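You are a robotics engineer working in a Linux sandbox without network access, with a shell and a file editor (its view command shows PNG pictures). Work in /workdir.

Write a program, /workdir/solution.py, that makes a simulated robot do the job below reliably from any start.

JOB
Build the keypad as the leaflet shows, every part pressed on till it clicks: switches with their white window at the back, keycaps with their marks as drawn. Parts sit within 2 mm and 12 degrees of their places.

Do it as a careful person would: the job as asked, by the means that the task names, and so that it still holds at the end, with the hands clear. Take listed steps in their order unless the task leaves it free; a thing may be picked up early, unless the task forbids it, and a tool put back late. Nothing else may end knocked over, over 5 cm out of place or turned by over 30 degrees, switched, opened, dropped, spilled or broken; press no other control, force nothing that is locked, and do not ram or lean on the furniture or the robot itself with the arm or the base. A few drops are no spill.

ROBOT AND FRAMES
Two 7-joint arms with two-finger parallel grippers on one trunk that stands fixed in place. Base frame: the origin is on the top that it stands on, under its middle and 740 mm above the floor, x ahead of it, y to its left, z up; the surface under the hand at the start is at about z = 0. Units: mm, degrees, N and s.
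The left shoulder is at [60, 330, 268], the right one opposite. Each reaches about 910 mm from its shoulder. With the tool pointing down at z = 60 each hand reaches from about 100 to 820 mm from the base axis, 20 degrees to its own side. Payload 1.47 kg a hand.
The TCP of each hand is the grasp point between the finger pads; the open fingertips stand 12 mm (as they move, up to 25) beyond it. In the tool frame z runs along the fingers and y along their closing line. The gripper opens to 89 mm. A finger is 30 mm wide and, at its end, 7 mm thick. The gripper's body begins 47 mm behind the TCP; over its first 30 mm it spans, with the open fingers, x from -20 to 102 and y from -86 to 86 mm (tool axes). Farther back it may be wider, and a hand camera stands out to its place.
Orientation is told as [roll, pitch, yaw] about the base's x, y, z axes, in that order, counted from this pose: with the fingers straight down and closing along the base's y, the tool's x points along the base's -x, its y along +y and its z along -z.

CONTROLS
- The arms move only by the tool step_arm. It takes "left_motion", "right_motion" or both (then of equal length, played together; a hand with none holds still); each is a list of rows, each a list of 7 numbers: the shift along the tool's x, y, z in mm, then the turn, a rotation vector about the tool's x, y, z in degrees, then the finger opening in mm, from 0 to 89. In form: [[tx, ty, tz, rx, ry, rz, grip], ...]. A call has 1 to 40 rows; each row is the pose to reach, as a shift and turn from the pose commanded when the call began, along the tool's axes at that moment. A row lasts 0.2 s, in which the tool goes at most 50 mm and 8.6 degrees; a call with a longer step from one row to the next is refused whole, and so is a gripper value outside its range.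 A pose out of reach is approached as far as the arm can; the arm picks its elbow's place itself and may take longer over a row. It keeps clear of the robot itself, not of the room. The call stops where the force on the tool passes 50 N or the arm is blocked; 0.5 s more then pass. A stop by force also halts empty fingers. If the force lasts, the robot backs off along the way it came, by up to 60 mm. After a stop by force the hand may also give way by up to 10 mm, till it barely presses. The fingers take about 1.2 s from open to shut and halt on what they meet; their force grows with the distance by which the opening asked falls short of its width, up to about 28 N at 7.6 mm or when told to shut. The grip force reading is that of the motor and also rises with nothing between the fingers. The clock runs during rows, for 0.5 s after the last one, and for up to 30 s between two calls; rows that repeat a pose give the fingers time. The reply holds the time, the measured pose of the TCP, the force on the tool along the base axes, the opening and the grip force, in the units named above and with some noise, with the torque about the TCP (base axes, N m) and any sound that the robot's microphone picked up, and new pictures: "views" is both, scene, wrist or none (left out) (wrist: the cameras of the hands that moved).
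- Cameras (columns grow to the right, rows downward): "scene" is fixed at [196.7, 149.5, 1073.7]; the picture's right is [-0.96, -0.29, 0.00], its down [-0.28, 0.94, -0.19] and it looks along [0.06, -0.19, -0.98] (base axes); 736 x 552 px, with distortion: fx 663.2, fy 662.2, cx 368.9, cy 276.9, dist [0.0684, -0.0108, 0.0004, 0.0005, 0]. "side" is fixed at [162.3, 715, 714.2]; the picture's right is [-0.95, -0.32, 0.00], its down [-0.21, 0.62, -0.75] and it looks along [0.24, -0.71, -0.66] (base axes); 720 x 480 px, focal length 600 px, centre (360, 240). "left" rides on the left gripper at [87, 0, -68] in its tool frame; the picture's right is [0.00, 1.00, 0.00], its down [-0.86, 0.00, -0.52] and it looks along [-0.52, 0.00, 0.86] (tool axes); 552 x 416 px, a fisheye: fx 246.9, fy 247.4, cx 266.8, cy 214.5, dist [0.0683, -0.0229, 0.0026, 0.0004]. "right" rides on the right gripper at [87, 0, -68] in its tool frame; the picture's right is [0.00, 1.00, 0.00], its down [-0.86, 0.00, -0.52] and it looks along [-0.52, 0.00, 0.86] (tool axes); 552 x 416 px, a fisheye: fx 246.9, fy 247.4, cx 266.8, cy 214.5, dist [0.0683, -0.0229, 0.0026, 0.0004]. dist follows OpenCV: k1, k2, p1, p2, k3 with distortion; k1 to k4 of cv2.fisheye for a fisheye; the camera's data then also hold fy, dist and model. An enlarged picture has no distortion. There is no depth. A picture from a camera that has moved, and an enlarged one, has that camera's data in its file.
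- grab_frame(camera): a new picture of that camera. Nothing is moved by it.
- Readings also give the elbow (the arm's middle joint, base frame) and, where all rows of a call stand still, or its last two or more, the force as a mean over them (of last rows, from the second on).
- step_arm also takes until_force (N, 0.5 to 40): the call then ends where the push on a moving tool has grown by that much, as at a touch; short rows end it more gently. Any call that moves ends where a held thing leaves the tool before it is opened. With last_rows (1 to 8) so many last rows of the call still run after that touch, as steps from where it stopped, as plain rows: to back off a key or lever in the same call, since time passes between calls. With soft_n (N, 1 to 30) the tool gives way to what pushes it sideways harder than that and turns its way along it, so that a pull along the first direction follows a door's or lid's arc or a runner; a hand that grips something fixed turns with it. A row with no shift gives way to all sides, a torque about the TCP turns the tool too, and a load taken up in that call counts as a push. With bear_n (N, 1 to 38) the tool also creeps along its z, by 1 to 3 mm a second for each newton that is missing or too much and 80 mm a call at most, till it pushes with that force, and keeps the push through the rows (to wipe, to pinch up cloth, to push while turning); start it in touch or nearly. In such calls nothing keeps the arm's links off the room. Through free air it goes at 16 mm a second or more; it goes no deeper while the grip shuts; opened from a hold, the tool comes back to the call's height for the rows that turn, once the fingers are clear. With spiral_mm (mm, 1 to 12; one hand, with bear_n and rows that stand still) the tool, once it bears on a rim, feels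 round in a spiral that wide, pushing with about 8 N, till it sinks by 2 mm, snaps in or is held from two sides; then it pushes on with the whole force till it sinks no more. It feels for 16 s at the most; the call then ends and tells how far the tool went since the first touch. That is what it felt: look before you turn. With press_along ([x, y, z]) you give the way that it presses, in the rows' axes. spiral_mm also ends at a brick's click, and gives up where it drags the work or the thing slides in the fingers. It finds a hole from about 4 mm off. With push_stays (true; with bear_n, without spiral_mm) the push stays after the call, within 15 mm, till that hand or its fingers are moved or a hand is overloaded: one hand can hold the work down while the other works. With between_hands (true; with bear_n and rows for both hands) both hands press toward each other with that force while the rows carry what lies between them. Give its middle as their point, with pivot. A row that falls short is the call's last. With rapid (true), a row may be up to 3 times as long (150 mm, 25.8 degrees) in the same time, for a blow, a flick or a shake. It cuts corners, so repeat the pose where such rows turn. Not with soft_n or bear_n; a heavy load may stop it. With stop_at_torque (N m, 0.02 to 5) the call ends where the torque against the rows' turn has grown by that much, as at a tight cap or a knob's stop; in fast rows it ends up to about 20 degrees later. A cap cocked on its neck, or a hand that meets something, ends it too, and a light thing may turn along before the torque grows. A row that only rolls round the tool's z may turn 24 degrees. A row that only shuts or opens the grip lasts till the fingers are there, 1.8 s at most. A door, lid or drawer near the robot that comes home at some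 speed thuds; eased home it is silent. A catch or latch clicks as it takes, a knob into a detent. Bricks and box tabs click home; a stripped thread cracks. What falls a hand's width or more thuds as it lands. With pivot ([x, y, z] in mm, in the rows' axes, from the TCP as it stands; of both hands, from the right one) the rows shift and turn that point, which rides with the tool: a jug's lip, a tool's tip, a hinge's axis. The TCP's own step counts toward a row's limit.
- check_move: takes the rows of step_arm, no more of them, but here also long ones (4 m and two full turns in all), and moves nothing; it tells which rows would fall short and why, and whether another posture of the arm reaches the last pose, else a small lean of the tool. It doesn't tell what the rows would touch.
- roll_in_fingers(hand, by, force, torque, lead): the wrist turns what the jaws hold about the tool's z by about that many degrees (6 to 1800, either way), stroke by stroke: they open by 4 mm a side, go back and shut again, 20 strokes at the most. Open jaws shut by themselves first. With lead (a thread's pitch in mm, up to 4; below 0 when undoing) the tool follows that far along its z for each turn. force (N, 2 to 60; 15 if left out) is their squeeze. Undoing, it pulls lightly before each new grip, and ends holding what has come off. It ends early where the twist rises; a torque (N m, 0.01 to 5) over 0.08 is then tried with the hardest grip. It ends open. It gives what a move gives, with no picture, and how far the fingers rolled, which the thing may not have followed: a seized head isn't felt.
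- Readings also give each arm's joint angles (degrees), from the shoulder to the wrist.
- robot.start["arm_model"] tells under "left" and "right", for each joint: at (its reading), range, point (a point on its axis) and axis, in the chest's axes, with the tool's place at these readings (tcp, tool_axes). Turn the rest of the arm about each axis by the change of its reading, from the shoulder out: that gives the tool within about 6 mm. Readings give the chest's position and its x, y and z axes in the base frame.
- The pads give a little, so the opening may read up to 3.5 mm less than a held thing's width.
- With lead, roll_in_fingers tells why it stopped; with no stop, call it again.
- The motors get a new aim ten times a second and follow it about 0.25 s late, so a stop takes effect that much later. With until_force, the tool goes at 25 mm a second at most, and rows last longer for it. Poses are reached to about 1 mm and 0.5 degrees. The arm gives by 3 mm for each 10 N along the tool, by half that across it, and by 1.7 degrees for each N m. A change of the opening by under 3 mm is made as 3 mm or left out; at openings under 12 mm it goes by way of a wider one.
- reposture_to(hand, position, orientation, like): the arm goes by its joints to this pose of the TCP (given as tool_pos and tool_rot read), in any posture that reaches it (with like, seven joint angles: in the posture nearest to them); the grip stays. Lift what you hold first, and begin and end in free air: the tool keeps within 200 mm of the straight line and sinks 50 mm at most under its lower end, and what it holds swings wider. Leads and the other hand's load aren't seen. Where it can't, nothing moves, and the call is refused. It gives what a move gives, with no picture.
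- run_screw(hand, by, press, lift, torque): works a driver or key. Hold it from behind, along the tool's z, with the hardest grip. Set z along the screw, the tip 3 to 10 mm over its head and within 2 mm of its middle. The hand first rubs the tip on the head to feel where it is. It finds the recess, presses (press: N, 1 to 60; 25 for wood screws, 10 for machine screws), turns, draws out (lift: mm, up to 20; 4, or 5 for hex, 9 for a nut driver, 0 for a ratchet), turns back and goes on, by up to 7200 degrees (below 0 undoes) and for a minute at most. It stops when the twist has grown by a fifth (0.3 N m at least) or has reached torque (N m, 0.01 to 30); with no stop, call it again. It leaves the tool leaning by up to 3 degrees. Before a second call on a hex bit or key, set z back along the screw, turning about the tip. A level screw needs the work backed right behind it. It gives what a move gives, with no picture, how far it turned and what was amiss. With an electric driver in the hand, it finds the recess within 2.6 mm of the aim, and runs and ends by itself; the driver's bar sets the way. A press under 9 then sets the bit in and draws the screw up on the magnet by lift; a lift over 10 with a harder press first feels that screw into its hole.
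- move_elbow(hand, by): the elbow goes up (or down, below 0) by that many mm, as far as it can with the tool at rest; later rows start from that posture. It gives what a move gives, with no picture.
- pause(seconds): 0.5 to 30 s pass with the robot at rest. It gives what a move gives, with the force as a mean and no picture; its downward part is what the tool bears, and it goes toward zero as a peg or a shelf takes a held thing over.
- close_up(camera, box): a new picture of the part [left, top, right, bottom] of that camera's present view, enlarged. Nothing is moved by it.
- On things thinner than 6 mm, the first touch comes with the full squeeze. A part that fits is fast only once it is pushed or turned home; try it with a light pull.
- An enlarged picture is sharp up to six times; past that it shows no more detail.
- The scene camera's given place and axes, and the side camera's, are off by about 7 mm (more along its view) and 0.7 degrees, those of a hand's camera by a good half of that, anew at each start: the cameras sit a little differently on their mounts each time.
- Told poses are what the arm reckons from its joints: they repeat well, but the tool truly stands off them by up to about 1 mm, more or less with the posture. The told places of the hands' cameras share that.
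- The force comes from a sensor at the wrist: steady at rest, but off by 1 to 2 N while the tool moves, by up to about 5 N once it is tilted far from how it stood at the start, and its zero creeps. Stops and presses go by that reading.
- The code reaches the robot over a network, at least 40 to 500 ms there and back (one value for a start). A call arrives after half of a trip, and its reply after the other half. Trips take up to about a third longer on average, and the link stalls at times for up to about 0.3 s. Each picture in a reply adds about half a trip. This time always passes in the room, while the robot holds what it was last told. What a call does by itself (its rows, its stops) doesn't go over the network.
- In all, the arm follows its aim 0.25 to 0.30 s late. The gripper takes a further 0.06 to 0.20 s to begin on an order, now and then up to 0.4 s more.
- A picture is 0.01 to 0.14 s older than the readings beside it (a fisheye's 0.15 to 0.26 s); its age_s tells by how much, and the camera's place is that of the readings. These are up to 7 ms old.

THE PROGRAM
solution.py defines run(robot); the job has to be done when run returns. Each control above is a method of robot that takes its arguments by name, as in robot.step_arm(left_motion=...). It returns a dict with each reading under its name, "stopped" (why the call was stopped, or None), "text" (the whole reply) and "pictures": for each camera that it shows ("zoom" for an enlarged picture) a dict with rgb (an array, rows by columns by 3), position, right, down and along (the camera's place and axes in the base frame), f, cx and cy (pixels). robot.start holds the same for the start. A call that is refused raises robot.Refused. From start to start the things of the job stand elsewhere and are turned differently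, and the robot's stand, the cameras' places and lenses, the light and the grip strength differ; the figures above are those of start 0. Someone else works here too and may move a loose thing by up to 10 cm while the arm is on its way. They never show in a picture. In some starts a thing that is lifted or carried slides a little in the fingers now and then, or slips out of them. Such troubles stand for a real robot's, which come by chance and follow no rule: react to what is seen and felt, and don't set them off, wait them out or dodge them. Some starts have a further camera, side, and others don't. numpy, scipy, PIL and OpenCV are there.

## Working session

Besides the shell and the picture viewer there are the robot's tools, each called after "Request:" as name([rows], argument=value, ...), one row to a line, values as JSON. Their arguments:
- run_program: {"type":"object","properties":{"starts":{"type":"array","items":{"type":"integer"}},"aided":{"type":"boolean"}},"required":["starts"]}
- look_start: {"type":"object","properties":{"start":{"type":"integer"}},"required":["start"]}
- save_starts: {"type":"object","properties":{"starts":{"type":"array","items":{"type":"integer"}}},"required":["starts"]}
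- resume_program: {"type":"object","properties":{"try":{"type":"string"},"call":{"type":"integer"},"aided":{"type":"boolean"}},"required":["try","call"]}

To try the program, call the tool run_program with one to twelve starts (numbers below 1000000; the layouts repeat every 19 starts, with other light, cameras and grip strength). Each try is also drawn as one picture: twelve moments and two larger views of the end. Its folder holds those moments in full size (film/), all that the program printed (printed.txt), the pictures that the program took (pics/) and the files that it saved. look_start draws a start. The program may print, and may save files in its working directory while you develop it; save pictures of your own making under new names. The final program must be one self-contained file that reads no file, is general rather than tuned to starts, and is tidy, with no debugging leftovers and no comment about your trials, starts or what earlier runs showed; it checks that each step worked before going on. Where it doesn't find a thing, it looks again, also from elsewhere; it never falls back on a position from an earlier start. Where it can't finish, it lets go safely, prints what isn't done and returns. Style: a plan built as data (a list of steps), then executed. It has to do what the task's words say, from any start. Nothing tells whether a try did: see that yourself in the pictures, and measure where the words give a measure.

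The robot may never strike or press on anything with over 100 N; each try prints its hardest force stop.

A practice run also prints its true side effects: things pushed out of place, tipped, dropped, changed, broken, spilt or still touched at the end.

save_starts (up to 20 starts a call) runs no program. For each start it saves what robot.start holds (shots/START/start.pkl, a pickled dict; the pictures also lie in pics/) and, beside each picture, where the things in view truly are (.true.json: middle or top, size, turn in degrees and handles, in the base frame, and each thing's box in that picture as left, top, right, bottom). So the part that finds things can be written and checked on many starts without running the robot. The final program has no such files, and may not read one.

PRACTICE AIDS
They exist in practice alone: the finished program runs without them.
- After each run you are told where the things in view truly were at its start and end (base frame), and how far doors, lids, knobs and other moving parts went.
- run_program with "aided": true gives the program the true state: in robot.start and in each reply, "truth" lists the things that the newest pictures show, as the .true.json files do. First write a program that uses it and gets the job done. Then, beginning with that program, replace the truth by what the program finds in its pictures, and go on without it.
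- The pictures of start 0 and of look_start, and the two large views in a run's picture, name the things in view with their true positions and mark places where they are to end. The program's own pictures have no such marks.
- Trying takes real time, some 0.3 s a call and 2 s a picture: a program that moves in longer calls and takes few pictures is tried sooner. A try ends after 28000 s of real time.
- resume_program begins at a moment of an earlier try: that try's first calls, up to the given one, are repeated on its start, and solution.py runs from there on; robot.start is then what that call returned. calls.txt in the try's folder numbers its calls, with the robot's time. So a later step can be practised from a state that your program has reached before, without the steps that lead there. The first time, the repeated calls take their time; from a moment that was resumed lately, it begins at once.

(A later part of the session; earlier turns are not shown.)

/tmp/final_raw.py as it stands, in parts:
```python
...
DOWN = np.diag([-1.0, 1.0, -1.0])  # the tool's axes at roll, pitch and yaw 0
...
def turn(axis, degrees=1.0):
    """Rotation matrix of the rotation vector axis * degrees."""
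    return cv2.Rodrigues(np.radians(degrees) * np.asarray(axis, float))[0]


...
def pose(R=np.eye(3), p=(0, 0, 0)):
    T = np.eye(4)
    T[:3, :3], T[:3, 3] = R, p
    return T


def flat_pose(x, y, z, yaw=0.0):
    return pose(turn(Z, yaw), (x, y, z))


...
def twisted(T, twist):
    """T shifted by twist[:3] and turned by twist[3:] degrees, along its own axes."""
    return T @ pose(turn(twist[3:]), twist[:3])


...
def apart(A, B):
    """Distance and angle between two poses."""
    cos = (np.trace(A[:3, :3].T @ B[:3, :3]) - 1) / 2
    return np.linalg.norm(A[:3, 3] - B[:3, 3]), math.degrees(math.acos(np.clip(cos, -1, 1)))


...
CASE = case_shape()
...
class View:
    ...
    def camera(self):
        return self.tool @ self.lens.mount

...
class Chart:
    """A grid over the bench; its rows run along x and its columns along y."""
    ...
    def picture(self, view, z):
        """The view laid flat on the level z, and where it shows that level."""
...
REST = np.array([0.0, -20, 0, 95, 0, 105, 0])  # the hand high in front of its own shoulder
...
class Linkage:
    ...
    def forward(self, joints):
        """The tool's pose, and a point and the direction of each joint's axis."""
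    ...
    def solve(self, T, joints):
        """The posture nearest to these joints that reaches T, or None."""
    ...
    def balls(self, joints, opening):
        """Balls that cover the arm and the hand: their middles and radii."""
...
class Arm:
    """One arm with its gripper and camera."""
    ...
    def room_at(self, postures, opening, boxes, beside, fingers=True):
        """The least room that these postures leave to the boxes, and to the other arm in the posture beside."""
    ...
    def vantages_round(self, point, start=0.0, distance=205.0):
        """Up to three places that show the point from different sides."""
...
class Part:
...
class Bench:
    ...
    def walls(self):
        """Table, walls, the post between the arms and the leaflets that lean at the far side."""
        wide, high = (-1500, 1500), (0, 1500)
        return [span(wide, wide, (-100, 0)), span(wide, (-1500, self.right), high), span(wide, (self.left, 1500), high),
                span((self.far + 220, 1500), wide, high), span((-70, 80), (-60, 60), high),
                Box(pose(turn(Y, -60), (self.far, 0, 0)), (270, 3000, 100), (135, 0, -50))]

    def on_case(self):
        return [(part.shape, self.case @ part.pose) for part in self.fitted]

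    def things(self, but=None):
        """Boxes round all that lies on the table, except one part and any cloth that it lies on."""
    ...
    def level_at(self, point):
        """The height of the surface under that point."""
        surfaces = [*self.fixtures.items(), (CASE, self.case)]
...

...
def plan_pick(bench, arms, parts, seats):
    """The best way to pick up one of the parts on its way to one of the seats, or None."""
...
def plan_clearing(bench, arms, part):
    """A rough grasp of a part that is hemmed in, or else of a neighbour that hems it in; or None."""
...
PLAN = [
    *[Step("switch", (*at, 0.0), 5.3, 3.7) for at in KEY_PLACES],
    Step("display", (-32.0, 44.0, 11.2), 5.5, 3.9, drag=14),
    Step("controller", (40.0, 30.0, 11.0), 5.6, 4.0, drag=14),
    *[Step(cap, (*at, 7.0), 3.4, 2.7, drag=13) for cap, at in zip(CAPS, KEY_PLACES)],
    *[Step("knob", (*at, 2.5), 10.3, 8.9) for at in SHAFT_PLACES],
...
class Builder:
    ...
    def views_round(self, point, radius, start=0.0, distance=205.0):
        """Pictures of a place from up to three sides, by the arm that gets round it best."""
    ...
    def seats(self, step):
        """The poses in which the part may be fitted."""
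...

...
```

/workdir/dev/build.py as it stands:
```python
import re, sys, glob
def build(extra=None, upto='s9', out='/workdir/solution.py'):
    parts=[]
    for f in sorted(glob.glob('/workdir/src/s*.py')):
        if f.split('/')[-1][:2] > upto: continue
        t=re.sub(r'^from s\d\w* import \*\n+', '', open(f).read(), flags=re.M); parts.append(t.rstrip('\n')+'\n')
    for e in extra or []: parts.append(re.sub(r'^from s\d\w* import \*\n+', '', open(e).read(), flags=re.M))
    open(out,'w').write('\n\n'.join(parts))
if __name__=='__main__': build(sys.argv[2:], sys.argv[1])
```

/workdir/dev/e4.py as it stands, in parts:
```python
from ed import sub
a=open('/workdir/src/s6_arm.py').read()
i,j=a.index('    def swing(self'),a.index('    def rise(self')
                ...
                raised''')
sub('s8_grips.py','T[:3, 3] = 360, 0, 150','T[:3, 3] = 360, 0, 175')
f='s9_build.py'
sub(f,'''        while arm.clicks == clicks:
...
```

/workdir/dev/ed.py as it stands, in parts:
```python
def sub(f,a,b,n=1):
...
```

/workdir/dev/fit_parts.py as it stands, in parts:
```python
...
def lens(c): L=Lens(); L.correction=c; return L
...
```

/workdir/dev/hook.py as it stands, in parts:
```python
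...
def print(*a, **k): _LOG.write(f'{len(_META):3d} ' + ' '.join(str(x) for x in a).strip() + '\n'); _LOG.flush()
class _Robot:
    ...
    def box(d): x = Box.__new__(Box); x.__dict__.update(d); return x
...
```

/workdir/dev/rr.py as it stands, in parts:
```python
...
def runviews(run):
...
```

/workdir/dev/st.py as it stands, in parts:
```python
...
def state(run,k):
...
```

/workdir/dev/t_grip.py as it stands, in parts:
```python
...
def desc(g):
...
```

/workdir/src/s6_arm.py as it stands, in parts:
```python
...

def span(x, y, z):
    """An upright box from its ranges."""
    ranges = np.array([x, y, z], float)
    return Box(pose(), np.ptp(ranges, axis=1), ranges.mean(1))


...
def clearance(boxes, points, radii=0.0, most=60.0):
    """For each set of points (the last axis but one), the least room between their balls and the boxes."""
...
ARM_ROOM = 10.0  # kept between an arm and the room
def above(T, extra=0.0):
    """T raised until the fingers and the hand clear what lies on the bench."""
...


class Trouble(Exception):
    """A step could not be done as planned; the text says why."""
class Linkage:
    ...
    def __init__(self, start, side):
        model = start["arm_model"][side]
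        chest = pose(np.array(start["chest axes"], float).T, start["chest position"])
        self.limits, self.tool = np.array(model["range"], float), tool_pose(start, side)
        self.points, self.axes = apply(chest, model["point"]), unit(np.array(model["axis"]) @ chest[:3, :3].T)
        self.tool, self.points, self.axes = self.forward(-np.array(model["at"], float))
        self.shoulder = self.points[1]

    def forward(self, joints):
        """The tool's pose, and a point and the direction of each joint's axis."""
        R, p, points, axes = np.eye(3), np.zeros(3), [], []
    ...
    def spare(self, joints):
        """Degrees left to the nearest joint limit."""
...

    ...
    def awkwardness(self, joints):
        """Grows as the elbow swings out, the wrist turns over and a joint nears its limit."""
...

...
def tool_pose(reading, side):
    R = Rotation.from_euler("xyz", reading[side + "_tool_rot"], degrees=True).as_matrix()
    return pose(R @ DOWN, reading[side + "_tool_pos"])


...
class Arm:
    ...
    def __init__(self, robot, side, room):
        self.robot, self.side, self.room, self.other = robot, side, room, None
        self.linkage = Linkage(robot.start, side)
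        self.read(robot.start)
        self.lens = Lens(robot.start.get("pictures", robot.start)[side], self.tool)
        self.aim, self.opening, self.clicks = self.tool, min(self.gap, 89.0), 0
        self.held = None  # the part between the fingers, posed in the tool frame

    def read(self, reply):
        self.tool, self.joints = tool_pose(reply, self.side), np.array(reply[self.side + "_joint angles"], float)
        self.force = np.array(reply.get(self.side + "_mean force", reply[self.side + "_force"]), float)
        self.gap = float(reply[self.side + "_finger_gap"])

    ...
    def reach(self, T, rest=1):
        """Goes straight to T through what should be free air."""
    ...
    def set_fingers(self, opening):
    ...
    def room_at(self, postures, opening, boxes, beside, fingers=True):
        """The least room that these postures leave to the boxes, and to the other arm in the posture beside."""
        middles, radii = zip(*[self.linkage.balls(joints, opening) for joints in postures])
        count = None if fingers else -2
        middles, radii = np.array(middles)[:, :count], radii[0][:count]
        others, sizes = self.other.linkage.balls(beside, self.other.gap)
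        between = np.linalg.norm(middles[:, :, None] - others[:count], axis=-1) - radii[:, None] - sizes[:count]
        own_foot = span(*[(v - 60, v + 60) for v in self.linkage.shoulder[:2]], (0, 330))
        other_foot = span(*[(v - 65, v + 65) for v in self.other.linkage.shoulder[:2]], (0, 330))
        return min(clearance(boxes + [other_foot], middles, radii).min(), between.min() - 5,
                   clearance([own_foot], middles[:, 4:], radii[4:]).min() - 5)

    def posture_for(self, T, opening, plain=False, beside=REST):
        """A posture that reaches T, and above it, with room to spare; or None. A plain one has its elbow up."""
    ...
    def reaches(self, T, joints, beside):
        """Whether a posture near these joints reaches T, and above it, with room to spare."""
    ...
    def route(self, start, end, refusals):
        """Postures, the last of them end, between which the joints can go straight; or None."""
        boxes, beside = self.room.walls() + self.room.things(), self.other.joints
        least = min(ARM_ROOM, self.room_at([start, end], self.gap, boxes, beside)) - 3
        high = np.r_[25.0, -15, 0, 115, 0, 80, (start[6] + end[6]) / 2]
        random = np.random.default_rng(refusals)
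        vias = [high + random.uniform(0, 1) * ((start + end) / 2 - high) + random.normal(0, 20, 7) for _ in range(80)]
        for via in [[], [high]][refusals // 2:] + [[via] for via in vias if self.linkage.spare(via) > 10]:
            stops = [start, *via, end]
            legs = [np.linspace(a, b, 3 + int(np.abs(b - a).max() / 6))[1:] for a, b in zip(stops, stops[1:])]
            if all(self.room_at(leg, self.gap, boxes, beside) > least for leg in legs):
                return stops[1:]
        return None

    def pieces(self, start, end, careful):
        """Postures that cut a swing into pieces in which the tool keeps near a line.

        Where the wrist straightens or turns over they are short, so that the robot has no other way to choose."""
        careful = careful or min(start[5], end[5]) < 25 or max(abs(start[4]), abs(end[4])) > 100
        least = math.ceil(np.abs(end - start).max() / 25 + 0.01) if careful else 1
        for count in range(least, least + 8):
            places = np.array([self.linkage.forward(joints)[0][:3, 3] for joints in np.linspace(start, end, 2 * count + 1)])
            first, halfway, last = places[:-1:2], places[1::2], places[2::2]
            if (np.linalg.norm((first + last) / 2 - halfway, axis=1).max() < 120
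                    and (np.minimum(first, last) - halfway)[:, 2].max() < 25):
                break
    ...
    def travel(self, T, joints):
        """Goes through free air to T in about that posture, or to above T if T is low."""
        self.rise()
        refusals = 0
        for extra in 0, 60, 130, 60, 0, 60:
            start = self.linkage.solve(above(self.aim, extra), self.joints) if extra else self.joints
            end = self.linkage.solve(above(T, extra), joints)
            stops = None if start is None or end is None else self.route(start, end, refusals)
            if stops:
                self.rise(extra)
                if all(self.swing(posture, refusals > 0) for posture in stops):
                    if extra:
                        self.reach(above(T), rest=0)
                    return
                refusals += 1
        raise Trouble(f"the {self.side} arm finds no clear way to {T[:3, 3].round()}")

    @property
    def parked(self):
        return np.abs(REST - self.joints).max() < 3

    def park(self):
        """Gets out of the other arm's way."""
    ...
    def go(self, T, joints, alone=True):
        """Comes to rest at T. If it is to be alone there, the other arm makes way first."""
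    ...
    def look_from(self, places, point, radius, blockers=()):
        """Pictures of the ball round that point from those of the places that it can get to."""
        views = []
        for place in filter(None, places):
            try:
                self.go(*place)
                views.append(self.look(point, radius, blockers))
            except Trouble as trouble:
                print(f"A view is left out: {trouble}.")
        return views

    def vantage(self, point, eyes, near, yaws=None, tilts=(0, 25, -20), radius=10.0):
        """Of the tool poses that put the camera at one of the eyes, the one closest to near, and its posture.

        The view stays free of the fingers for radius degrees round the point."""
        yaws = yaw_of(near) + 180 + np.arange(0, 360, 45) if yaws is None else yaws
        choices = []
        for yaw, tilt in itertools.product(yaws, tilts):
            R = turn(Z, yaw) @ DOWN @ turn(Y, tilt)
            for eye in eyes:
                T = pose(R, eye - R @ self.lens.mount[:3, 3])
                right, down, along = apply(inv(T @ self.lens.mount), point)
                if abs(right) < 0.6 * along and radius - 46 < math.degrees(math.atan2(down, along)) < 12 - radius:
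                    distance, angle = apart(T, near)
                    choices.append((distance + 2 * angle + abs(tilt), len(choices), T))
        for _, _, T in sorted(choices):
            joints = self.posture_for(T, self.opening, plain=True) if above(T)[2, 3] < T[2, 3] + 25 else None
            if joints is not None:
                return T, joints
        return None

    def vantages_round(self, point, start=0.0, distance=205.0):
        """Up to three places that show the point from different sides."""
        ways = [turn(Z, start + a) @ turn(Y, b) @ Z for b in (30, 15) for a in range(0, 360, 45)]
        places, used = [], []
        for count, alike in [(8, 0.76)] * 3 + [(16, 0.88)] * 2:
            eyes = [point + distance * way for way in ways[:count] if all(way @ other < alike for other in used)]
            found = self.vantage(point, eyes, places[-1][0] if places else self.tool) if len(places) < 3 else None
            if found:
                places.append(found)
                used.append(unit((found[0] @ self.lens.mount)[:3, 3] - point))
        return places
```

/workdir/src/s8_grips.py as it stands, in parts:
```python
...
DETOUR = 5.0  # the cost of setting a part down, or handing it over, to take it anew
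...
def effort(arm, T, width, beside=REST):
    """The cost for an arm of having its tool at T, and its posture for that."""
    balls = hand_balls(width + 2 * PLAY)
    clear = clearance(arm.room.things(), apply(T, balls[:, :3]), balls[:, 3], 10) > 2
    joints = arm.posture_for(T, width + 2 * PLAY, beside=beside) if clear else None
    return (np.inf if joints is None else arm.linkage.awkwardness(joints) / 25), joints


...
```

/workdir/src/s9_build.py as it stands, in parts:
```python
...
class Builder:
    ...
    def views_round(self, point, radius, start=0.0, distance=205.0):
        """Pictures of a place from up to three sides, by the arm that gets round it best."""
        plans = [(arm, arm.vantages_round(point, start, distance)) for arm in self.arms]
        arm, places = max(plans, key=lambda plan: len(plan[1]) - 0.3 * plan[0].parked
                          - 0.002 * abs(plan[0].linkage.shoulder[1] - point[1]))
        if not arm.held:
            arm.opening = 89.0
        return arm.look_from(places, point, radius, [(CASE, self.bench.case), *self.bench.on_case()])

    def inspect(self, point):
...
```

```bash
cd /workdir; grep -c "slipped" runs/02[2-6]*/log.txt; grep -B3 -A3 "slipped" runs/02[2-6]*/log.txt | cut -c1-230 | grep -v "room\|STATE" | head -70; sed -n 320,328p runs/026_start6/calls.txt | cut -c1-300
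```

```text
runs/022_start0/log.txt:0
runs/022_start1/log.txt:0
runs/022_start4/log.txt:0
runs/022_start8/log.txt:1
runs/026_start16/log.txt:0
runs/026_start2/log.txt:1
runs/026_start26/log.txt:2
runs/026_start31/log.txt:0
runs/026_start5/log.txt:0
runs/026_start6/log.txt:1
runs/022_start8/log.txt-195 held 17.3 [ 0.15 -0.09  0.51] [ 0.12  0.23 -0.67] 0.85 [0.84, 0.85, 0.84]
runs/022_start8/log.txt-195 REPLY left 1124 ['head pan, tilt: [-2.4, 60.7]', 'stops so far: 1, the hardest at 50 N', 'stopped (left hand): the held thing left the tool; the commanded pose is now the measured one']
runs/022_start8/log.txt:195 Trouble: the blue cap slipped out of the left hand.
runs/022_start8/log.txt-195 REPLY left 1127 ['head pan, tilt: [-2.4, 60.7]', 'stops so far: 1, the hardest at 50 N']
runs/022_start8/log.txt-195 REPLY left 1130 ['head pan, tilt: [-2.4, 60.7]', 'stops so far: 1, the hardest at 50 N']
--
runs/026_start2/log.txt- 89 held 14.3 [-0.18  0.    0.16] [ 0.05 -0.45 -0.03] 0.8 [0.8, 0.8, 0.69]
runs/026_start2/log.txt- 90 case 2 [ 0.11  0.02 -0.03  0.05  0.07  0.01] 29.55 0.68
runs/026_start2/log.txt- 90 REPLY right 496 ['stopped in row 2 (right hand): the held thing left the tool; the commanded pose is now the measured one']
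runs/026_start2/log.txt: 90 Trouble: the switch slipped out of the right hand.
runs/026_start2/log.txt-103 inspect 3 [361.5 556.5   5. ] None 0.0 0.0
--
runs/026_start26/log.txt-144 held 17.2 [ 0.08  0.02 -0.23] [-0.18  0.08 -0.02] 0.84 [0.84, 0.84, 0.83]
runs/026_start26/log.txt-144 REPLY left 973 ['heard: thud', 'stopped (left hand): the held thing left the tool; the commanded pose is now the measured one']
runs/026_start26/log.txt:144 Trouble: the red cap slipped out of the left hand.
runs/026_start26/log.txt-157 inspect 3 [ 316.5 -148.5   13. ] red cap 0.93 0.14 [ 316.33 -149.63    7.98] 0.49 44.06
--
runs/026_start26/log.txt-176 held 17.2 [ 0.25 -0.14  0.08] [0.52 0.11 0.04] 0.79 [0.79, 0.79, 0.79]
runs/026_start26/log.txt-176 REPLY left 1149 ['heard: thud', 'stopped (left hand): the held thing left the tool; the commanded pose is now the measured one']
runs/026_start26/log.txt:176 Trouble: the blue cap slipped out of the left hand.
runs/026_start26/log.txt-189 inspect 3 [ 343.5 -150.    13. ] blue cap 0.94 0.0 [ 342.46 -150.71    7.69] 0.12 -138.69
--
runs/026_start6/log.txt- 87 held 13.9 [-0.16  0.13 -0.39] [-0.21  0.62 -0.03] 0.79 [0.79, 0.78, 0.63]
runs/026_start6/log.txt- 87 REPLY right 541 ['heard: thud', 'stopped (right hand): the held thing left the tool; the commanded pose is now the measured one']
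runs/026_start6/log.txt: 87 Trouble: the switch slipped out of the right hand.
runs/026_start6/log.txt- 98 A view is left out: the left arm finds no clear way to [-10. 162. 104.].
320 532.8 s step_arm
321 534.5 s step_arm
322 535.9 s step_arm
323 537.4 s step_arm
324 537.6 s close_up
325 540.8 s reposture_to
326 543.7 s reposture_to
327 546.3 s step_arm
328 546.6 s close_up
```

```bash
cd /workdir; cat > dev/t_near.py <<'EOF'
from st import *
import time
B=state('026_start16',25); bench=B.bench
print(B.arms[0].linkage.limits.T, B.arms[0].linkage.points.round(), B.arms[0].linkage.tool[:3,3].round())
bench.loose=[]; bench.lumps=[]; bench.cloths=[]
step=[s for s in PLAN if s.kind=='yellow cap'][0]
for x in (200,160,130,100,70,30):
    row=[]
    for y in (0,-100,-160,-220,-270,-330,-400,-460):
        p=np.array([x,y,0.])
        if np.hypot(x-60,y+330)<72 or (x<92 and abs(y)<70): row.append('   --   '); continue
        part=Part('yellow cap',flat_pose(x,y,bench.level_at(p),20)); bench.loose=[part]
        t=time.time()
        n=[len(a.vantages_round(part.centre)) for a in B.arms]
        g=plan_pick(bench,B.arms,[part],B.seats(step)) 
        c=None if g else plan_clearing(bench,B.arms,part)
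        row.append(f"{n[0]}{n[1]} "+(f"{g.arm.side[0]}{g.cost:4.0f}" if g else f"{c.arm.side[0].upper()}{c.cost:4.0f}" if c else ' none'))
    print(x,' | '.join(row),flush=True)
EOF
cd dev; time python t_near.py
```

```text
[[-175. -116. -175.   -3. -175.  -95. -175.]
 [ 175.  118.  175.  181.  175.  178.  175.]] [[  60.  330.  268.]
 [  60.  330.  268.]
 [  60.  330.  561.]
 [ 112.  330.  561.]
 [  35.  330.  903.]
 [  35.  330.  903.]
 [ -41.  330. 1000.]] [ -41.  330. 1150.]
200 33 r   7 | 33 r   8 | 33 l   8 | 33 l   9 | 33 l  11 | 23 l  11 | 23 r   8 | 23 r   9
160 33 l   7 | 33 r   5 | 23 l   5 | 23 l   9 | 23 r  13 | 22 l  14 | 13 r  13 | 13 r   9
130 33 l   8 | 33 r   6 | 33 l   7 | 22 l   8 | 21  none |    --    | 11  none | 03 r  14
100 21 l  16 | 22 l  10 | 13 l   9 | 22 r  13 | 21  none |    --    | 11  none | 03 r  14
70    --    | 22 R   5 | 13 r   9 | 12 r  14 |    --    |    --    |    --    | 02 r  14
30    --    | 12 R   5 | 12 r  10 | 12 r  14 |    --    |    --    | 01  none | 03 r  14
real	3m21.849s
user	3m24.344s
sys	0m4.280s
```

View /workdir/start0/pics/000_side.png

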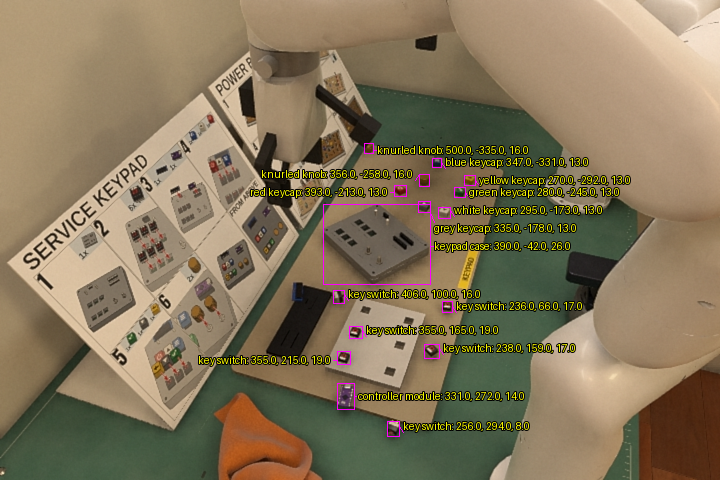

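View /workdir/start0/pics/000_scene.png

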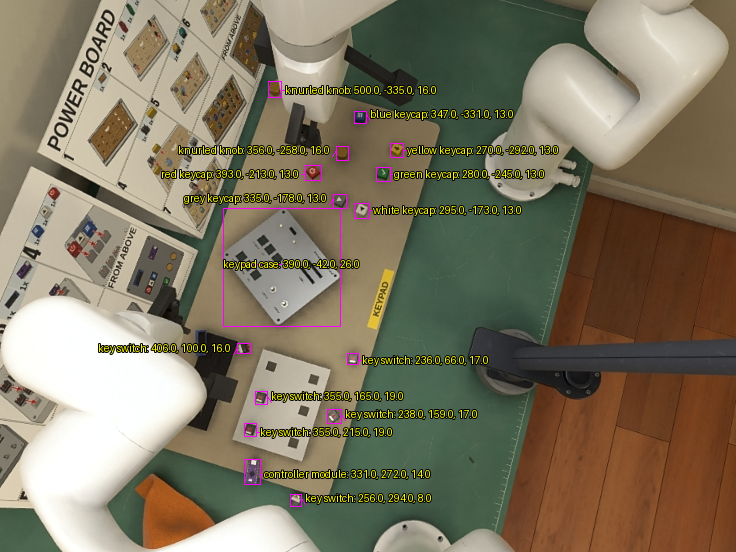

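```bash
cd /workdir; cat > dev/fake.py <<'EOF'
from st import *
class Fake:
    class Refused(Exception): pass
    def __init__(s,B): s.B=B; s.calls=[]; s.arms={a.side:a for a in B.arms}
    def reply(s,side,joints,gap):
        a=s.arms[side]; T=a.linkage.forward(joints)[0]
        return {side+'_tool_pos':T[:3,3],side+'_tool_rot':Rotation.from_matrix(T[:3,:3]@DOWN).as_euler('xyz',degrees=True),side+'_joint angles':joints,side+'_force':[0,0,0],side+'_finger_gap':gap,'text':'','stopped':None,'time_s':0}
    def reposture_to(s,hand,position,orientation,like):
        s.calls.append(('rep',hand,np.round(like))); return s.reply(hand,np.array(like),s.arms[hand].gap)
    def step_arm(s,left_motion=None,right_motion=None,**k):
        side='left' if left_motion else 'right'; a=s.arms[side]; j=a.joints
        for r in left_motion or right_motion:
            n=a.linkage.solve(twisted(a.aim,np.array(r[:6])),j)
            if n is None: s.calls.append(('short',side,np.round(j))); break
            j=n
        s.calls.append(('step',side,np.round(j))); return s.reply(side,j,r[6])
def faked(run,k):
    B=state(run,k); F=Fake(B)
    for a in B.arms: a.robot=F
    sol.Arm.look=lambda self,*a: self.tool
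    return B,F
EOF
cat > dev/t_near2.py <<'EOF'
from fake import *
import time
for run,k,p in (('026_start6',7,(84,164,5)),('026_start16',25,(134,-260,5))):
    B,F=faked(run,k); p=np.array(p,float)
    for a in B.arms:
        print(a.side,a.joints.round())
        for T,j in a.vantages_round(p):
            print('  ',T[:3,3].round(),T[:3,2].round(2),(T@a.lens.mount)[:3,3].round(),j.round(),round(a.room_at([j],89,B.bench.walls()+B.bench.things(),REST),1))
    t=time.time(); print(len(B.views_round(p,38)),time.time()-t)
    for c in F.calls: print(c)
EOF
cd dev; python t_near2.py; grep -n "left out\|Trouble" ../runs/026_start16/log.txt | head -8
```

```text
left [  1. -20.  -1.  95.   0. 105.  -0.]
   [ 83. 163. 146.] [-0.34  0.   -0.94] [186. 164. 183.] [ 35. -61.  23. 171.  34.  85.  36.] 14.3
   [-16. 163. 104.] [ 0.42 -0.   -0.91] [ 31. 164. 203.] [131. -35.   4. 169. -17.  64. 144.] 14.7
right [ 27.   1.  36. 130.  -0.  50.  27.]
   [185.  51.  93.] [-0.25  0.34 -0.91] [156.  92. 183.] [  86.   -4.  -20.  150.   46.   28. -100.] 30.5
   [205. 228.  93.] [-0.42  0.07 -0.91] [156. 236. 183.] [  51.   35.   20.   95.   15.   58. -112.] 18.6
A view is left out: the left arm finds no clear way to [-16. 163. 104.].
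1 4.7405946254730225
('rep', 'right', array([  0., -20.,   0.,  95.,   0., 105.,   0.]))
('rep', 'left', array([ 35., -61.,  23., 171.,  34.,  85.,  36.]))
('step', 'left', array([ 35., -61.,  23., 171.,  34.,  85.,  36.]))
left [ 44.  49.  39.  88. -20.  48. 116.]
   [ 250. -255.  121.] [ 0.  0. -1.] [ 206. -188.  183.] [  52.   37.   26.   87.  -18.   60. -156.] 25.3
   [ 245. -306.   93.] [-0.36 -0.22 -0.91] [ 206. -332.  183.] [ 50.  46.  24.  80.  10.  53. -88.] 44.7
right [  1. -20.  -0.  95.  -0. 105.   0.]
   [ 133. -192.  107.] [ 0.3  -0.3  -0.91] [ 172. -222.  203.] [ 90. -47.  -3. 175. -21.  71. 144.] 11.9
2 2.8315606117248535
('step', 'left', array([ 43.,  44.,  42.,  87., -17.,  54., 115.]))
('rep', 'left', array([ 25., -15.,   0., 115.,   0.,  80., -20.]))
('rep', 'left', array([  52.,   37.,   26.,   87.,  -18.,   60., -156.]))
('step', 'left', array([  52.,   37.,   26.,   87.,  -18.,   60., -156.]))
('rep', 'left', array([ 50.,  44.,  24.,  79.,  10.,  55., -87.]))
('step', 'left', array([ 50.,  46.,  24.,  80.,  10.,  53., -88.]))
275:173 Trouble: the fingers didn't shut on the yellow cap as they should.
278:183 A view is left out: the right arm finds no clear way to [  62. -191.  107.].
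288:201 Trouble: no yellow cap is seen.
300:230 Trouble: no yellow cap is seen.
303:240 A view is left out: the right arm finds no clear way to [  62. -193.  107.].
313:259 Trouble: no yellow cap is seen.
324:284 Trouble: no yellow cap is seen.
336:313 Trouble: no yellow cap is seen.
```

```bash
cd /workdir; cat dev/rr.py dev/t_sv.py dev/ed.py dev/lg; ls dev
```

```text
from data import *
from s9_build import *
def runviews(run):
    M=pickle.load(open(run+'/meta.pkl','rb')); F=sorted(glob.glob(run+'/pics/*zoom.png'),key=lambda f:int(f.split('/')[-1].split('_')[0]))
    def get(k):   # k = number in the log (1-based count of pictures taken)
        m=M[k-1]; l=Lens.__new__(Lens); l.mount=m['mount']; l.mat_colour=m['mat']
        v=View(dict(rgb=np.ascontiguousarray(cv2.imread(F[k-1])[...,::-1]),f=m['f'],cx=m['cx'],cy=m['cy']),m['tool'],l,[(hand_shape(m['gap']),m['tool'])]); v.meta=m; return v
    return M,get
if __name__=='__main__':
    run=glob.glob('/workdir/runs/'+sys.argv[1]+'*')[0]; M,get=runviews(run); ks=[int(a) for a in sys.argv[2:]]; ims=[]
    for k in ks:
        v=get(k); m=v.meta; it=[(SHAPES[m['held'][0]],v.tool@m['held'][1])] if m['held'] and m['by']=='measure_held' else []
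        ims.append(overlay(v,it))
    mont(ims,min(4,len(ks)),380,False,labels=[f"{k} {M[k-1]['side']} {M[k-1]['by']}" for k in ks])
from rr import *
run,k0,k1=sys.argv[1],int(sys.argv[2]),int(sys.argv[3]); p=np.array([float(v) for v in sys.argv[4:7]])
M,get=runviews('/workdir/runs/'+run); ims=[];lab=[]
for k in range(k0,k1+1):
    v=get(k); u=v.pixels(p)
    if v.inside(u) and apply(inv(v.camera),p)[2]>0:
        im=v.rgb.copy(); cv2.circle(im,tuple(int(x) for x in u),22,(255,0,0),2); ims.append(im); lab.append(f'{k} {v.meta["side"]} clear={v.clear(p[None])[0]}')
print(lab); ims=[cv2.resize(i,(380,380)) for i in ims[:4]]
old=cv2.imread('v.png') if len(sys.argv)>7 else None
row=np.hstack(ims+[np.zeros((380,380,3),np.uint8)]*(4-len(ims)))[...,::-1]
cv2.imwrite('v.png',row if old is None else np.vstack([old,row]))
def sub(f,a,b,n=1):
    f='/workdir/src/'+f; t=open(f).read(); assert t.count(a)==1 or (n>1 and t.count(a)>=1),(f,t.count(a),a); open(f,'w').write(t.replace(a,b,n))
#!/bin/sh
# usage: lg run pattern [from] [to]
awk -v a=${3:-0} -v b=${4:-99999} '$1>=a && $1<=b' /workdir/runs/$1/log.txt | grep -v "None \[\"[a-z]* joints allow[^\"]*\"\]$" | grep -E "$2" | sed -e 's/np.float64//g' -e 's/  */ /g' -e 's/\[ /[/g' -e 's/ \]/]/g' | cut -c1-${W:-170}
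ba0.py
base.py
bench_57.pkl
bench_58.pkl
bench_59.pkl
bench_61.pkl
bench_62.pkl
bench_63.pkl
bench_64.pkl
bench_65.pkl
bench_69.pkl
bench_73.pkl
build.py
cam.py
cfg.json
corr.pkl
corrL36.npy
data.py
dispT.pkl
dog.py
e1.py
e2.py
e3.py
e4.py
ed.py
fake.py
final.py
fit_case.py
fit_case_model.py
fit_parts.py
fp2.py
fp3.py
fp4.py
fp5.py
grip.py
he_left36.npy
hook.py
lab.pkl
lay.py
lg
lk.py
lk2.py
lk3.py
m0.png
m1.png
m2.png
m3.png
m4.png
mdl.py
mont.py
mounts.pkl
q1.py
q2.py
q3.py
q4.py
q5.py
rec.pkl
rr.py
st.py
swT.pkl
t1.py
t2.py
t_cal.py
t_col.py
t_fing.py
t_fing2.py
t_grip.py
t_ik.py
t_lab.py
t_learn.py
t_near.py
t_near2.py
t_plot.py
t_reach.py
t_reach2.py
t_rec.py
t_rough.py
t_str.py
t_sur.py
t_sv.py
v.png
v1.png
x1.py
x2.py
x3.py
x4.json
x4.py
x5.py
```

```bash
cd /workdir/dev; cat > t_mos.py <<'EOF'
from rr import *
import s7_bench
C=Chart((-60,680),(-720,720),1.5); rows=[]
for run,k0,k1 in (('026_start6',88,97),('026_start16',174,183)):
    M,get=runviews('/workdir/runs/'+run); tot=0;cnt=1e-9
    for k in range(k0,k1+1):
        v=get(k)
        if v.meta['radius']!=200: continue
        im,sh=C.picture(v,5.0); w=sh*np.exp(-0.5*(np.linalg.norm(C.xy-v.camera[:2,3],axis=-1)/110)**2); tot=tot+im*w[...,None]; cnt=cnt+w
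    rows.append(np.uint8(tot/cnt[...,None])[:330])
cv2.imwrite('v.png',cv2.resize(np.vstack(rows)[...,::-1],None,fx=1.3,fy=1.3))
EOF
python t_mos.py
```

```text
(no output)
```

View /workdir/dev/v.png

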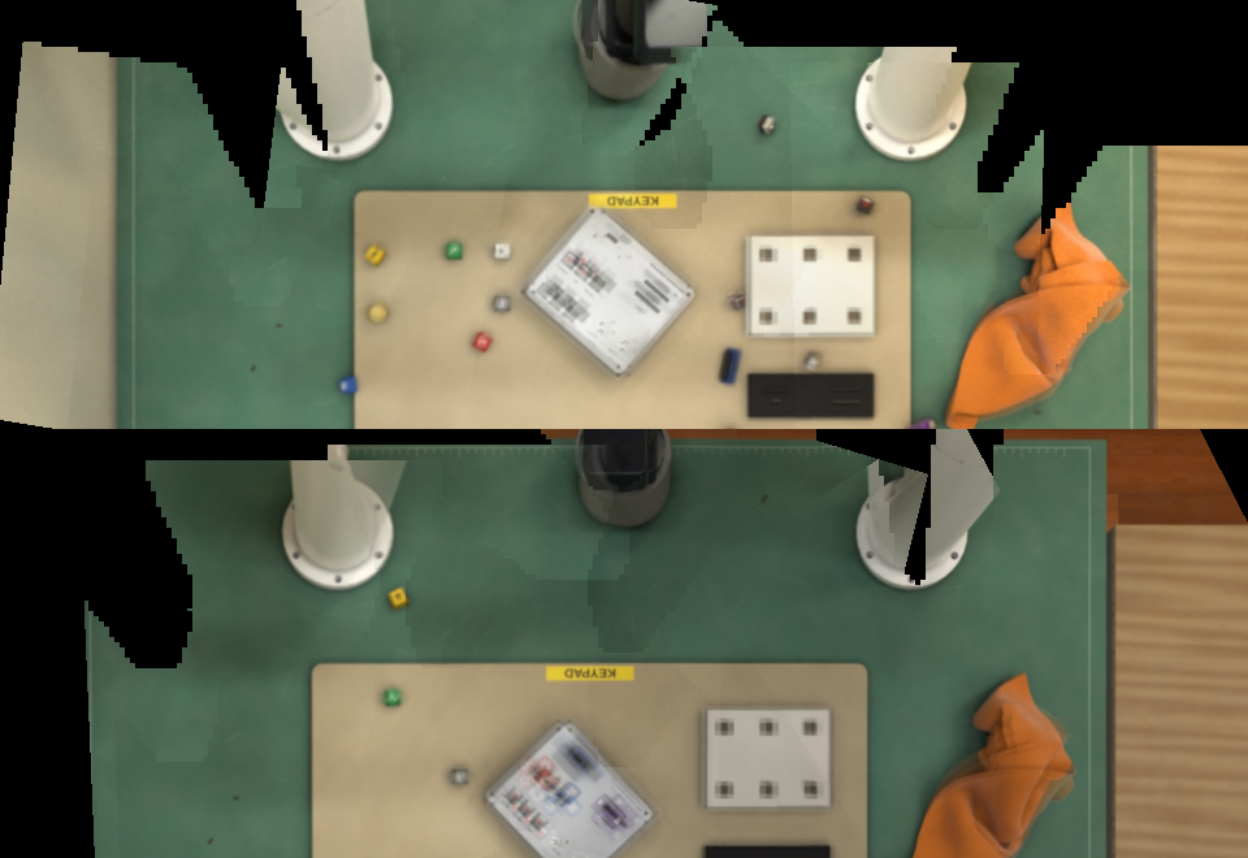

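```bash
cd /workdir/dev; python - <<'EOF'
from ed import sub
sub('s6_arm.py','''def span(x, y, z):
    """An upright box from its ranges."""''','''class Column(Box):
    """The upright cylinder within a box."""

    def distances(self, columns):
        x, y, z = self.back[:3, :3] @ columns + self.back[:3, 3:]
        return np.maximum(np.hypot(x, y) - self.half[0], np.abs(z) - self.half[2])


def span(x, y, z):
    """An upright box from its ranges."""''')
sub('s6_arm.py','''        self.shoulder = self.points[1]

''','''        self.shoulder = self.points[1]
        self.foot = Column(pose(p=self.shoulder * (1, 1, 0)), (116, 116, 660))

''')
sub('s6_arm.py','''        own_foot = span(*[(v - 60, v + 60) for v in self.linkage.shoulder[:2]], (0, 330))
        other_foot = span(*[(v - 65, v + 65) for v in self.other.linkage.shoulder[:2]], (0, 330))
        return min(clearance(boxes + [other_foot], middles, radii).min(), between.min() - 5,
                   clearance([own_foot], middles[:, 4:], radii[4:]).min() - 5)
''','''        return min(clearance(boxes + [self.other.linkage.foot], middles, radii).min(), between.min() - 5,
                   clearance([self.linkage.foot], middles[:, 4:], radii[4:]).min() - 5)
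''')
sub('s6_arm.py','''        """Postures, the last of them end, between which the joints can go straight; or None."""
        boxes, beside = self.room.walls() + self.room.things(), self.other.joints
        least = min(ARM_ROOM, self.room_at([start, end], self.gap, boxes, beside)) - 3
        high = np.r_[25.0, -15, 0, 115, 0, 80, (start[6] + end[6]) / 2]
        random = np.random.default_rng(refusals)
        vias = [high + random.uniform(0, 1) * ((start + end) / 2 - high) + random.normal(0, 20, 7) for _ in range(80)]
        for via in [[], [high]][refusals // 2:] + [[via] for via in vias if self.linkage.spare(via) > 10]:
            stops = [start, *via, end]
            legs = [np.linspace(a, b, 3 + int(np.abs(b - a).max() / 6))[1:] for a, b in zip(stops, stops[1:])]
            if all(self.room_at(leg, self.gap, boxes, beside) > least for leg in legs):
                return stops[1:]
        return None
''','''        """Postures, the last of them end, between which the joints can go straight; or None.

        If the straight way is barred, clear paths grow from both ends toward postures drawn by lot until they meet."""
        boxes, beside = self.room.walls() + self.room.things(), self.other.joints
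        least = min(ARM_ROOM, self.room_at([start, end], self.gap, boxes, beside)) - 3

        def clear(a, b):
            return self.room_at(np.linspace(a, b, 3 + int(np.abs(b - a).max() / 6))[1:], self.gap, boxes, beside) > least

        if refusals < 2 and clear(start, end):
            return [end]
        high = np.r_[25.0, -15, 0, 115, 0, 80, (start[6] + end[6]) / 2]
        random, trees = np.random.default_rng(refusals), ([[start]], [[end]])
        vias = [high + random.uniform() ** 0.5 * (near - high) + random.normal(0, random.uniform(5, 25), 7)
                for near in ((start + end) / 2, start, end) * 60]
        for via in [high] * (refusals < 4) + [via for via in vias if self.linkage.spare(via) > 6]:
            paths = [min(tree, key=lambda path: np.abs(path[-1] - via).sum() + 40 * len(path)) for tree in trees]
            joined = [clear(path[-1], via) for path in paths]
            if all(joined):
                return paths[0][1:] + [via] + paths[1][::-1]
            for tree, path in itertools.compress(zip(trees, paths), joined):
                tree.append(path + [via])
        return None
''')
sub('s6_arm.py','''                refusals += 1
        raise Trouble(f"the {self.side} arm finds no clear way to {T[:3, 3].round()}")
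''','''                refusals += 1
        self.dead_ends.append(T)
        raise Trouble(f"the {self.side} arm finds no clear way to {T[:3, 3].round()}")

    def misgivings(self, T):
        """How often the arm has failed to get to about that pose."""
        return sum(distance < 110 and angle < 40 for distance, angle in (apart(T, other) for other in self.dead_ends))
''')
sub('s6_arm.py','''        self.held = None  # the part between the fingers, posed in the tool frame
''','''        self.held = None  # the part between the fingers, posed in the tool frame
        self.dead_ends = []  # tool poses to which it found no way
''')
sub('s6_arm.py','''choices.append((distance + 2 * angle + abs(tilt), len(choices), T))''','''choices.append((distance + 2 * angle + abs(tilt) + 400 * self.misgivings(T), len(choices), T))''')
sub('s6_arm.py','''        ways = [turn(Z, start + a) @ turn(Y, b) @ Z for b in (30, 15) for a in range(0, 360, 45)]
        places, used = [], []
        for count, alike in [(8, 0.76)] * 3 + [(16, 0.88)] * 2:
            eyes = [point + distance * way for way in ways[:count] if all(way @ other < alike for other in used)]
''','''        ways = [turn(Z, start + a) @ turn(Y, b) @ Z for b in (30, 15, 42) for a in range(0, 360, 45)]
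        places, used = [], []
        for count, alike, farther in [(8, 0.76, 0)] * 3 + [(16, 0.88, 0)] * 2 + [(24, 0.88, 50)] * 2:
            eyes = [point + (distance + farther) * way for way in ways[:count] if all(way @ u < alike for u in used)]
''')
sub('s8_grips.py','''arm.linkage.awkwardness(joints) / 25), joints''','''arm.linkage.awkwardness(joints) / 25 + DETOUR * arm.misgivings(T)), joints''')
sub('s9_build.py','''        """Pictures of a place from up to three sides, by the arm that gets round it best."""
        plans = [(arm, arm.vantages_round(point, start, distance)) for arm in self.arms]
        arm, places = max(plans, key=lambda plan: len(plan[1]) - 0.3 * plan[0].parked
                          - 0.002 * abs(plan[0].linkage.shoulder[1] - point[1]))
        if not arm.held:
            arm.opening = 89.0
        return arm.look_from(places, point, radius, [(CASE, self.bench.case), *self.bench.on_case()])
''','''        """Pictures of a place from several sides, by the arm that gets round it best, and if need be by both."""
        plans, views = [(arm, arm.vantages_round(point, start, distance)) for arm in self.arms], []
        for arm, places in sorted(plans, key=lambda plan: 0.3 * plan[0].parked - len(plan[1])
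                                  + 0.002 * abs(plan[0].linkage.shoulder[1] - point[1])):
            if len(views) < 2:
                views += arm.look_from(places, point, radius, [(CASE, self.bench.case), *self.bench.on_case()])
        return views
''')
sub('s6_arm.py','''        views = []
        for place in filter(None, places):
            try:
''','''        views = []
        for place in filter(None, places):
            try:
                self.opening = self.opening if self.held else 89.0
''')
sub('s9_build.py','''        views = []
        if not arm.held:
            arm.opening = 89.0
        for station''','''        views = []
        for station''')
sub('s6_arm.py','''joints = self.posture_for(T, self.opening, plain=True)''','''joints = self.posture_for(T, 89.0, plain=True)''')
EOF
cat > t_near3.py <<'EOF'
from fake import *
import time
rng=np.random.default_rng(int(sys.argv[1]))
B,F=faked('026_start16',25); bench=B.bench; bench.cloths=[]
step=[s for s in PLAN if s.kind=='yellow cap'][0]
for n in range(int(sys.argv[2])):
    x,y=rng.uniform(20,170),rng.uniform(-480,480)
    if np.hypot(x-60,abs(y)-330)<80 or (x<92 and abs(y)<70): continue
    part=Part('yellow cap',flat_pose(x,y,0,rng.uniform(0,90))); bench.loose=[part]; bench.lumps=[]
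    t=time.time(); F.calls.clear(); v=B.views_round(part.centre,38); t1=time.time()-t; n1=len(F.calls)
    g=plan_pick(bench,B.arms,[part],B.seats(step)) or plan_clearing(bench,B.arms,part); msg=''
    if g:
        a=g.arm; a.set_fingers(g.width+6); goal=part.pose@g.hold
        asides=[goal@pose(p=(0,y_,-75)) for y_ in (-50,50)]+[goal@pose(p=-75*Z)]
        first=next((T for T in asides if a.reaches(T,g.joints,REST)),goal@pose(p=-45*Z))
        try:
            a.go(first,g.joints); a.reach(goal@pose(p=-38*Z)); a.reach(goal); a.reach(above(goal)); a.park(); msg='ok'
        except Trouble as e: msg=str(e)
    print(f'{x:.0f} {y:.0f} views {len(v)} {t1:.0f}s {n1} |',desc(g),msg,len(F.calls)-n1,[c[0] for c in F.calls].count('short'),f'{time.time()-t:.0f}s',flush=True)
EOF
(timeout 500 python t_near3.py 1 22 > /tmp/n1.txt 2>&1 &) ; sleep 3; timeout 500 python t_near3.py 2 22; cat /tmp/n1.txt
```

```text
59 -193 views 3 2s 11 | l yellow cap c7.1 w17.4 tip[0. 0. 2.] lean0 axy tool0 J3,5=85,-82 ok 12 0 4s
A view is left out: the left arm finds no clear way to [-86. 167.  93.].
34 96 views 2 12s 5 | l yellow cap c15.0 w17.6 tip[-12.5   0.    8.4] lean30 axy tool30 J3,5=-10,142 the left arm finds no clear way to [ 43. 117.  69.] 1 0 23s
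48 -427 views 3 5s 12 | r yellow cap c15.9 w17.5 tip[ 9.2  0.  12. ] lean45 axy tool45 J3,5=-8,-160 the right arm finds no clear way to [ -29. -408.   83.] 1 0 9s
119 60 views 3 1s 9 | r yellow cap c13.0 w17.6 tip[-12.5   0.    8.4] lean30 axy tool30 J3,5=25,21 ok 9 0 5s
A view is left out: the left arm finds no clear way to [-65. 160.  93.].
85 163 views 2 12s 5 | l yellow cap c6.8 w17.4 tip[0. 0. 2.] lean0 axy tool0 J3,5=74,-132 ok 20 0 13s
A view is left out: the left arm finds no clear way to [-34. 447.  93.].
115 449 views 2 9s 5 | l yellow cap c4.8 w23.0 tip[-0.1 -0.1  2. ] lean0 axx tool0 J3,5=-49,148 ok 23 0 17s
154 265 views 3 1s 8 | r yellow cap c8.2 w17.0 tip[-1.6  0.   5.6] lean15 axy tool15 J3,5=30,-13 ok 11 0 2s
159 -28 views 3 1s 9 | l yellow cap c5.7 w17.4 tip[0. 0. 2.] lean0 axy tool0 J3,5=64,-32 ok 12 0 1s
117 -90 views 3 2s 8 | l yellow cap c9.9 w17.0 tip[0.  1.6 5.6] lean15 axx tool15 J3,5=63,-35 ok 10 0 4s
A view is left out: the left arm finds no clear way to [-55. 183.  93.].
95 185 views 2 10s 5 | l yellow cap c6.3 w17.4 tip[0. 0. 2.] lean0 axy tool0 J3,5=53,-158 ok 20 0 11s
35 -443 views 3 5s 10 | r yellow cap c11.2 w17.0 tip[1.6 0.  5.6] lean15 axy tool15 J3,5=-87,119 ok 22 0 7s
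145 -110 views 3 1s 8 | l yellow cap c6.0 w17.4 tip[0. 0. 2.] lean0 axy tool0 J3,5=65,-54 ok 13 0 2s
A view is left out: the left arm finds no clear way to [-52. 441.  93.].
97 432 views 2 10s 7 | l yellow cap c11.5 w17.0 tip[-1.6  0.   5.6] lean15 axy tool15 J3,5=-87,136 ok 23 0 12s
162 -181 views 3 0s 9 | l yellow cap c5.5 w17.4 tip[0. 0. 2.] lean0 axy tool0 J3,5=54,-47 ok 10 0 1s
144 -87 views 3 2s 6 | r yellow cap c4.4 w16.7 tip[0. 0. 5.] lean0 axx tool0 J3,5=-2,-1 ok 7 0 3s
A view is left out: the left arm finds no clear way to [-94. 267. 164.].
24 243 views 2 17s 10 | r yellow cap c16.8 w17.5 tip[ 0.   9.2 12. ] lean45 axx tool45 J3,5=28,-132 the left arm finds no clear way to [395. 330. 478.] 1 0 26s
A view is left out: the left arm finds no clear way to [395. 330. 478.].
A view is left out: the left arm finds no clear way to [395. 330. 478.].
A view is left out: the left arm finds no clear way to [395. 330. 478.].
A view is left out: the left arm finds no clear way to [190. -91.  93.].
40 -93 views 0 31s 0 | l yellow cap c15.6 w17.4 tip[0.  5.3 8.8] lean30 axx tool30 J3,5=80,-54 the left arm finds no clear way to [ 102. -120.   96.] 1 0 41s
```

```bash
cd /workdir/dev; sleep 20; cat /tmp/n1.txt; cat > t_near4.py <<'EOF'
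from fake import *
B,F=faked('026_start16',25); bench=B.bench; bench.cloths=[]; bench.loose=[]
a=B.arms[0]; p=np.array([85,163,5.])
P=a.vantages_round(p)
boxes=bench.walls()+bench.things()
for T,j in P:
    print(T[:3,3].round(),j.round(),a.room_at([j],89,boxes,REST))
    for e in 0,60,130:
        s=a.linkage.solve(above(T,e),j); print('  ',e,None if s is None else (s.round(),round(a.room_at([s],89,boxes,REST),1)))
def detail(j):
    m,r=a.linkage.balls(j,89); o,s=a.other.linkage.balls(REST,a.other.gap)
    return [round(float(clearance([b],m,r)),0) for b in bench.walls()], round(float(clearance([a.linkage.foot],m[4:],r[4:]))), round((np.linalg.norm(m[:,None]-o,axis=-1)-r[:,None]-s).min())
for q in np.linspace(P[0][1],P[-1][1],12): print(q.round(),a.linkage.forward(q)[0][:3,3].round(),detail(q))
EOF
python t_near4.py
```

```text
A view is left out: the left arm finds no clear way to [-52. 441.  93.].
97 432 views 2 10s 7 | l yellow cap c11.5 w17.0 tip[-1.6  0.   5.6] lean15 axy tool15 J3,5=-87,136 ok 23 0 12s
162 -181 views 3 0s 9 | l yellow cap c5.5 w17.4 tip[0. 0. 2.] lean0 axy tool0 J3,5=54,-47 ok 10 0 1s
144 -87 views 3 2s 6 | r yellow cap c4.4 w16.7 tip[0. 0. 5.] lean0 axx tool0 J3,5=-2,-1 ok 7 0 3s
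A view is left out: the left arm finds no clear way to [-94. 267. 164.].
24 243 views 2 17s 10 | r yellow cap c16.8 w17.5 tip[ 0.   9.2 12. ] lean45 axx tool45 J3,5=28,-132 the left arm finds no clear way to [395. 330. 478.] 1 0 26s
A view is left out: the left arm finds no clear way to [395. 330. 478.].
A view is left out: the left arm finds no clear way to [395. 330. 478.].
A view is left out: the left arm finds no clear way to [395. 330. 478.].
A view is left out: the left arm finds no clear way to [190. -91.  93.].
40 -93 views 0 31s 0 | l yellow cap c15.6 w17.4 tip[0.  5.3 8.8] lean30 axx tool30 J3,5=80,-54 the left arm finds no clear way to [ 102. -120.   96.] 1 0 41s
A view is left out: the left arm finds no clear way to [164. 193.  93.].
A view is left out: the left arm finds no clear way to [395. 330. 478.].
59 240 views 1 17s 3 | l yellow cap c16.7 w17.4 tip[0.  5.3 8.8] lean30 axx tool30 J3,5=88,67 ok 14 0 22s
93 462 views 2 6s 7 | l yellow cap c13.4 w17.0 tip[0.  1.6 5.6] lean15 axx tool15 J3,5=84,145 ok 28 1 9s
129 40 views 3 1s 9 | l yellow cap c7.2 w17.0 tip[-1.6  0.   5.6] lean15 axy tool15 J3,5=-13,34 ok 10 0 2s
[106. 111. 152.] [ 35. -56.  24. 170.  41.  73.  64.] 13.3240966796875
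   0 (array([ 35., -56.,  24., 170.,  41.,  73.,  64.]), np.float64(13.3))
   60 (array([ 33., -59.,  19., 162.,  36.,  84.,  67.]), np.float64(21.8))
   130 (array([ 32., -58.,  15., 151.,  32.,  94.,  71.]), np.float64(25.5))
[-26. 209.  93.] [124. -33.  12. 169.  -0.  68. 164.] 17.259368896484375
   0 (array([124., -37.,  11., 167.,  -0.,  73., 163.]), np.float64(13.7))
   60 (array([124., -44.,  10., 161.,  -1.,  87., 162.]), np.float64(-10.7))
   130 (array([124., -46.,   9., 150.,  -2.,  99., 160.]), np.float64(-19.6))
[131. 101. 113.] [  56.  -21.    2.  157.   20.   63. -148.] 14.439399719238281
   0 (array([  56.,  -21.,    2.,  157.,   20.,   63., -148.]), np.float64(14.4))
   60 (array([  56.,  -28.,    1.,  152.,   18.,   76., -144.]), np.float64(14.4))
   130 (array([  55.,  -32.,    0.,  143.,   17.,   88., -141.]), np.float64(14.4))
[ 35. -56.  24. 170.  41.  73.  64.] [106. 111. 152.] ([60.0, 60.0, 25.0, 60.0, 28.0, 60.0], 18, 353)
[ 37. -53.  22. 169.  39.  72.  45.] [105. 109. 153.] ([60.0, 60.0, 24.0, 60.0, 10.0, 60.0], 25, 333)
[ 39. -49.  20. 167.  37.  71.  25.] [105. 108. 152.] ([60.0, 60.0, 25.0, 60.0, -7.0, 60.0], 32, 323)
[ 41. -46.  18. 166.  35.  70.   6.] [105. 107. 152.] ([60.0, 60.0, 28.0, 60.0, -17.0, 60.0], 39, 323)
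[ 43. -43.  16. 165.  33.  70. -13.] [106. 106. 150.] ([60.0, 60.0, 31.0, 60.0, -8.0, 60.0], 47, 333)
[ 45. -40.  14. 164.  32.  69. -32.] [108. 104. 147.] ([60.0, 60.0, 36.0, 60.0, 7.0, 60.0], 56, 310)
[ 47. -37.  12. 163.  30.  68. -52.] [111. 103. 144.] ([60.0, 60.0, 41.0, 60.0, 23.0, 60.0], 60, 292)
[ 49. -34.  10. 162.  28.  67. -71.] [114. 103. 139.] ([60.0, 60.0, 48.0, 60.0, 11.0, 60.0], 60, 287)
[ 51. -30.   8. 161.  26.  66. -90.] [118. 102. 134.] ([60.0, 60.0, 57.0, 60.0, -11.0, 60.0], 60, 294)
[  52.  -27.    6.  160.   24.   65. -109.] [122. 101. 128.] ([60.0, 60.0, 60.0, 60.0, -25.0, 60.0], 60, 313)
[  54.  -24.    4.  159.   22.   64. -129.] [126. 101. 121.] ([60.0, 60.0, 60.0, 60.0, -0.0, 60.0], 60, 325)
[  56.  -21.    2.  157.   20.   63. -148.] [131. 101. 113.] ([60.0, 60.0, 60.0, 60.0, 14.0, 60.0], 60, 322)
```

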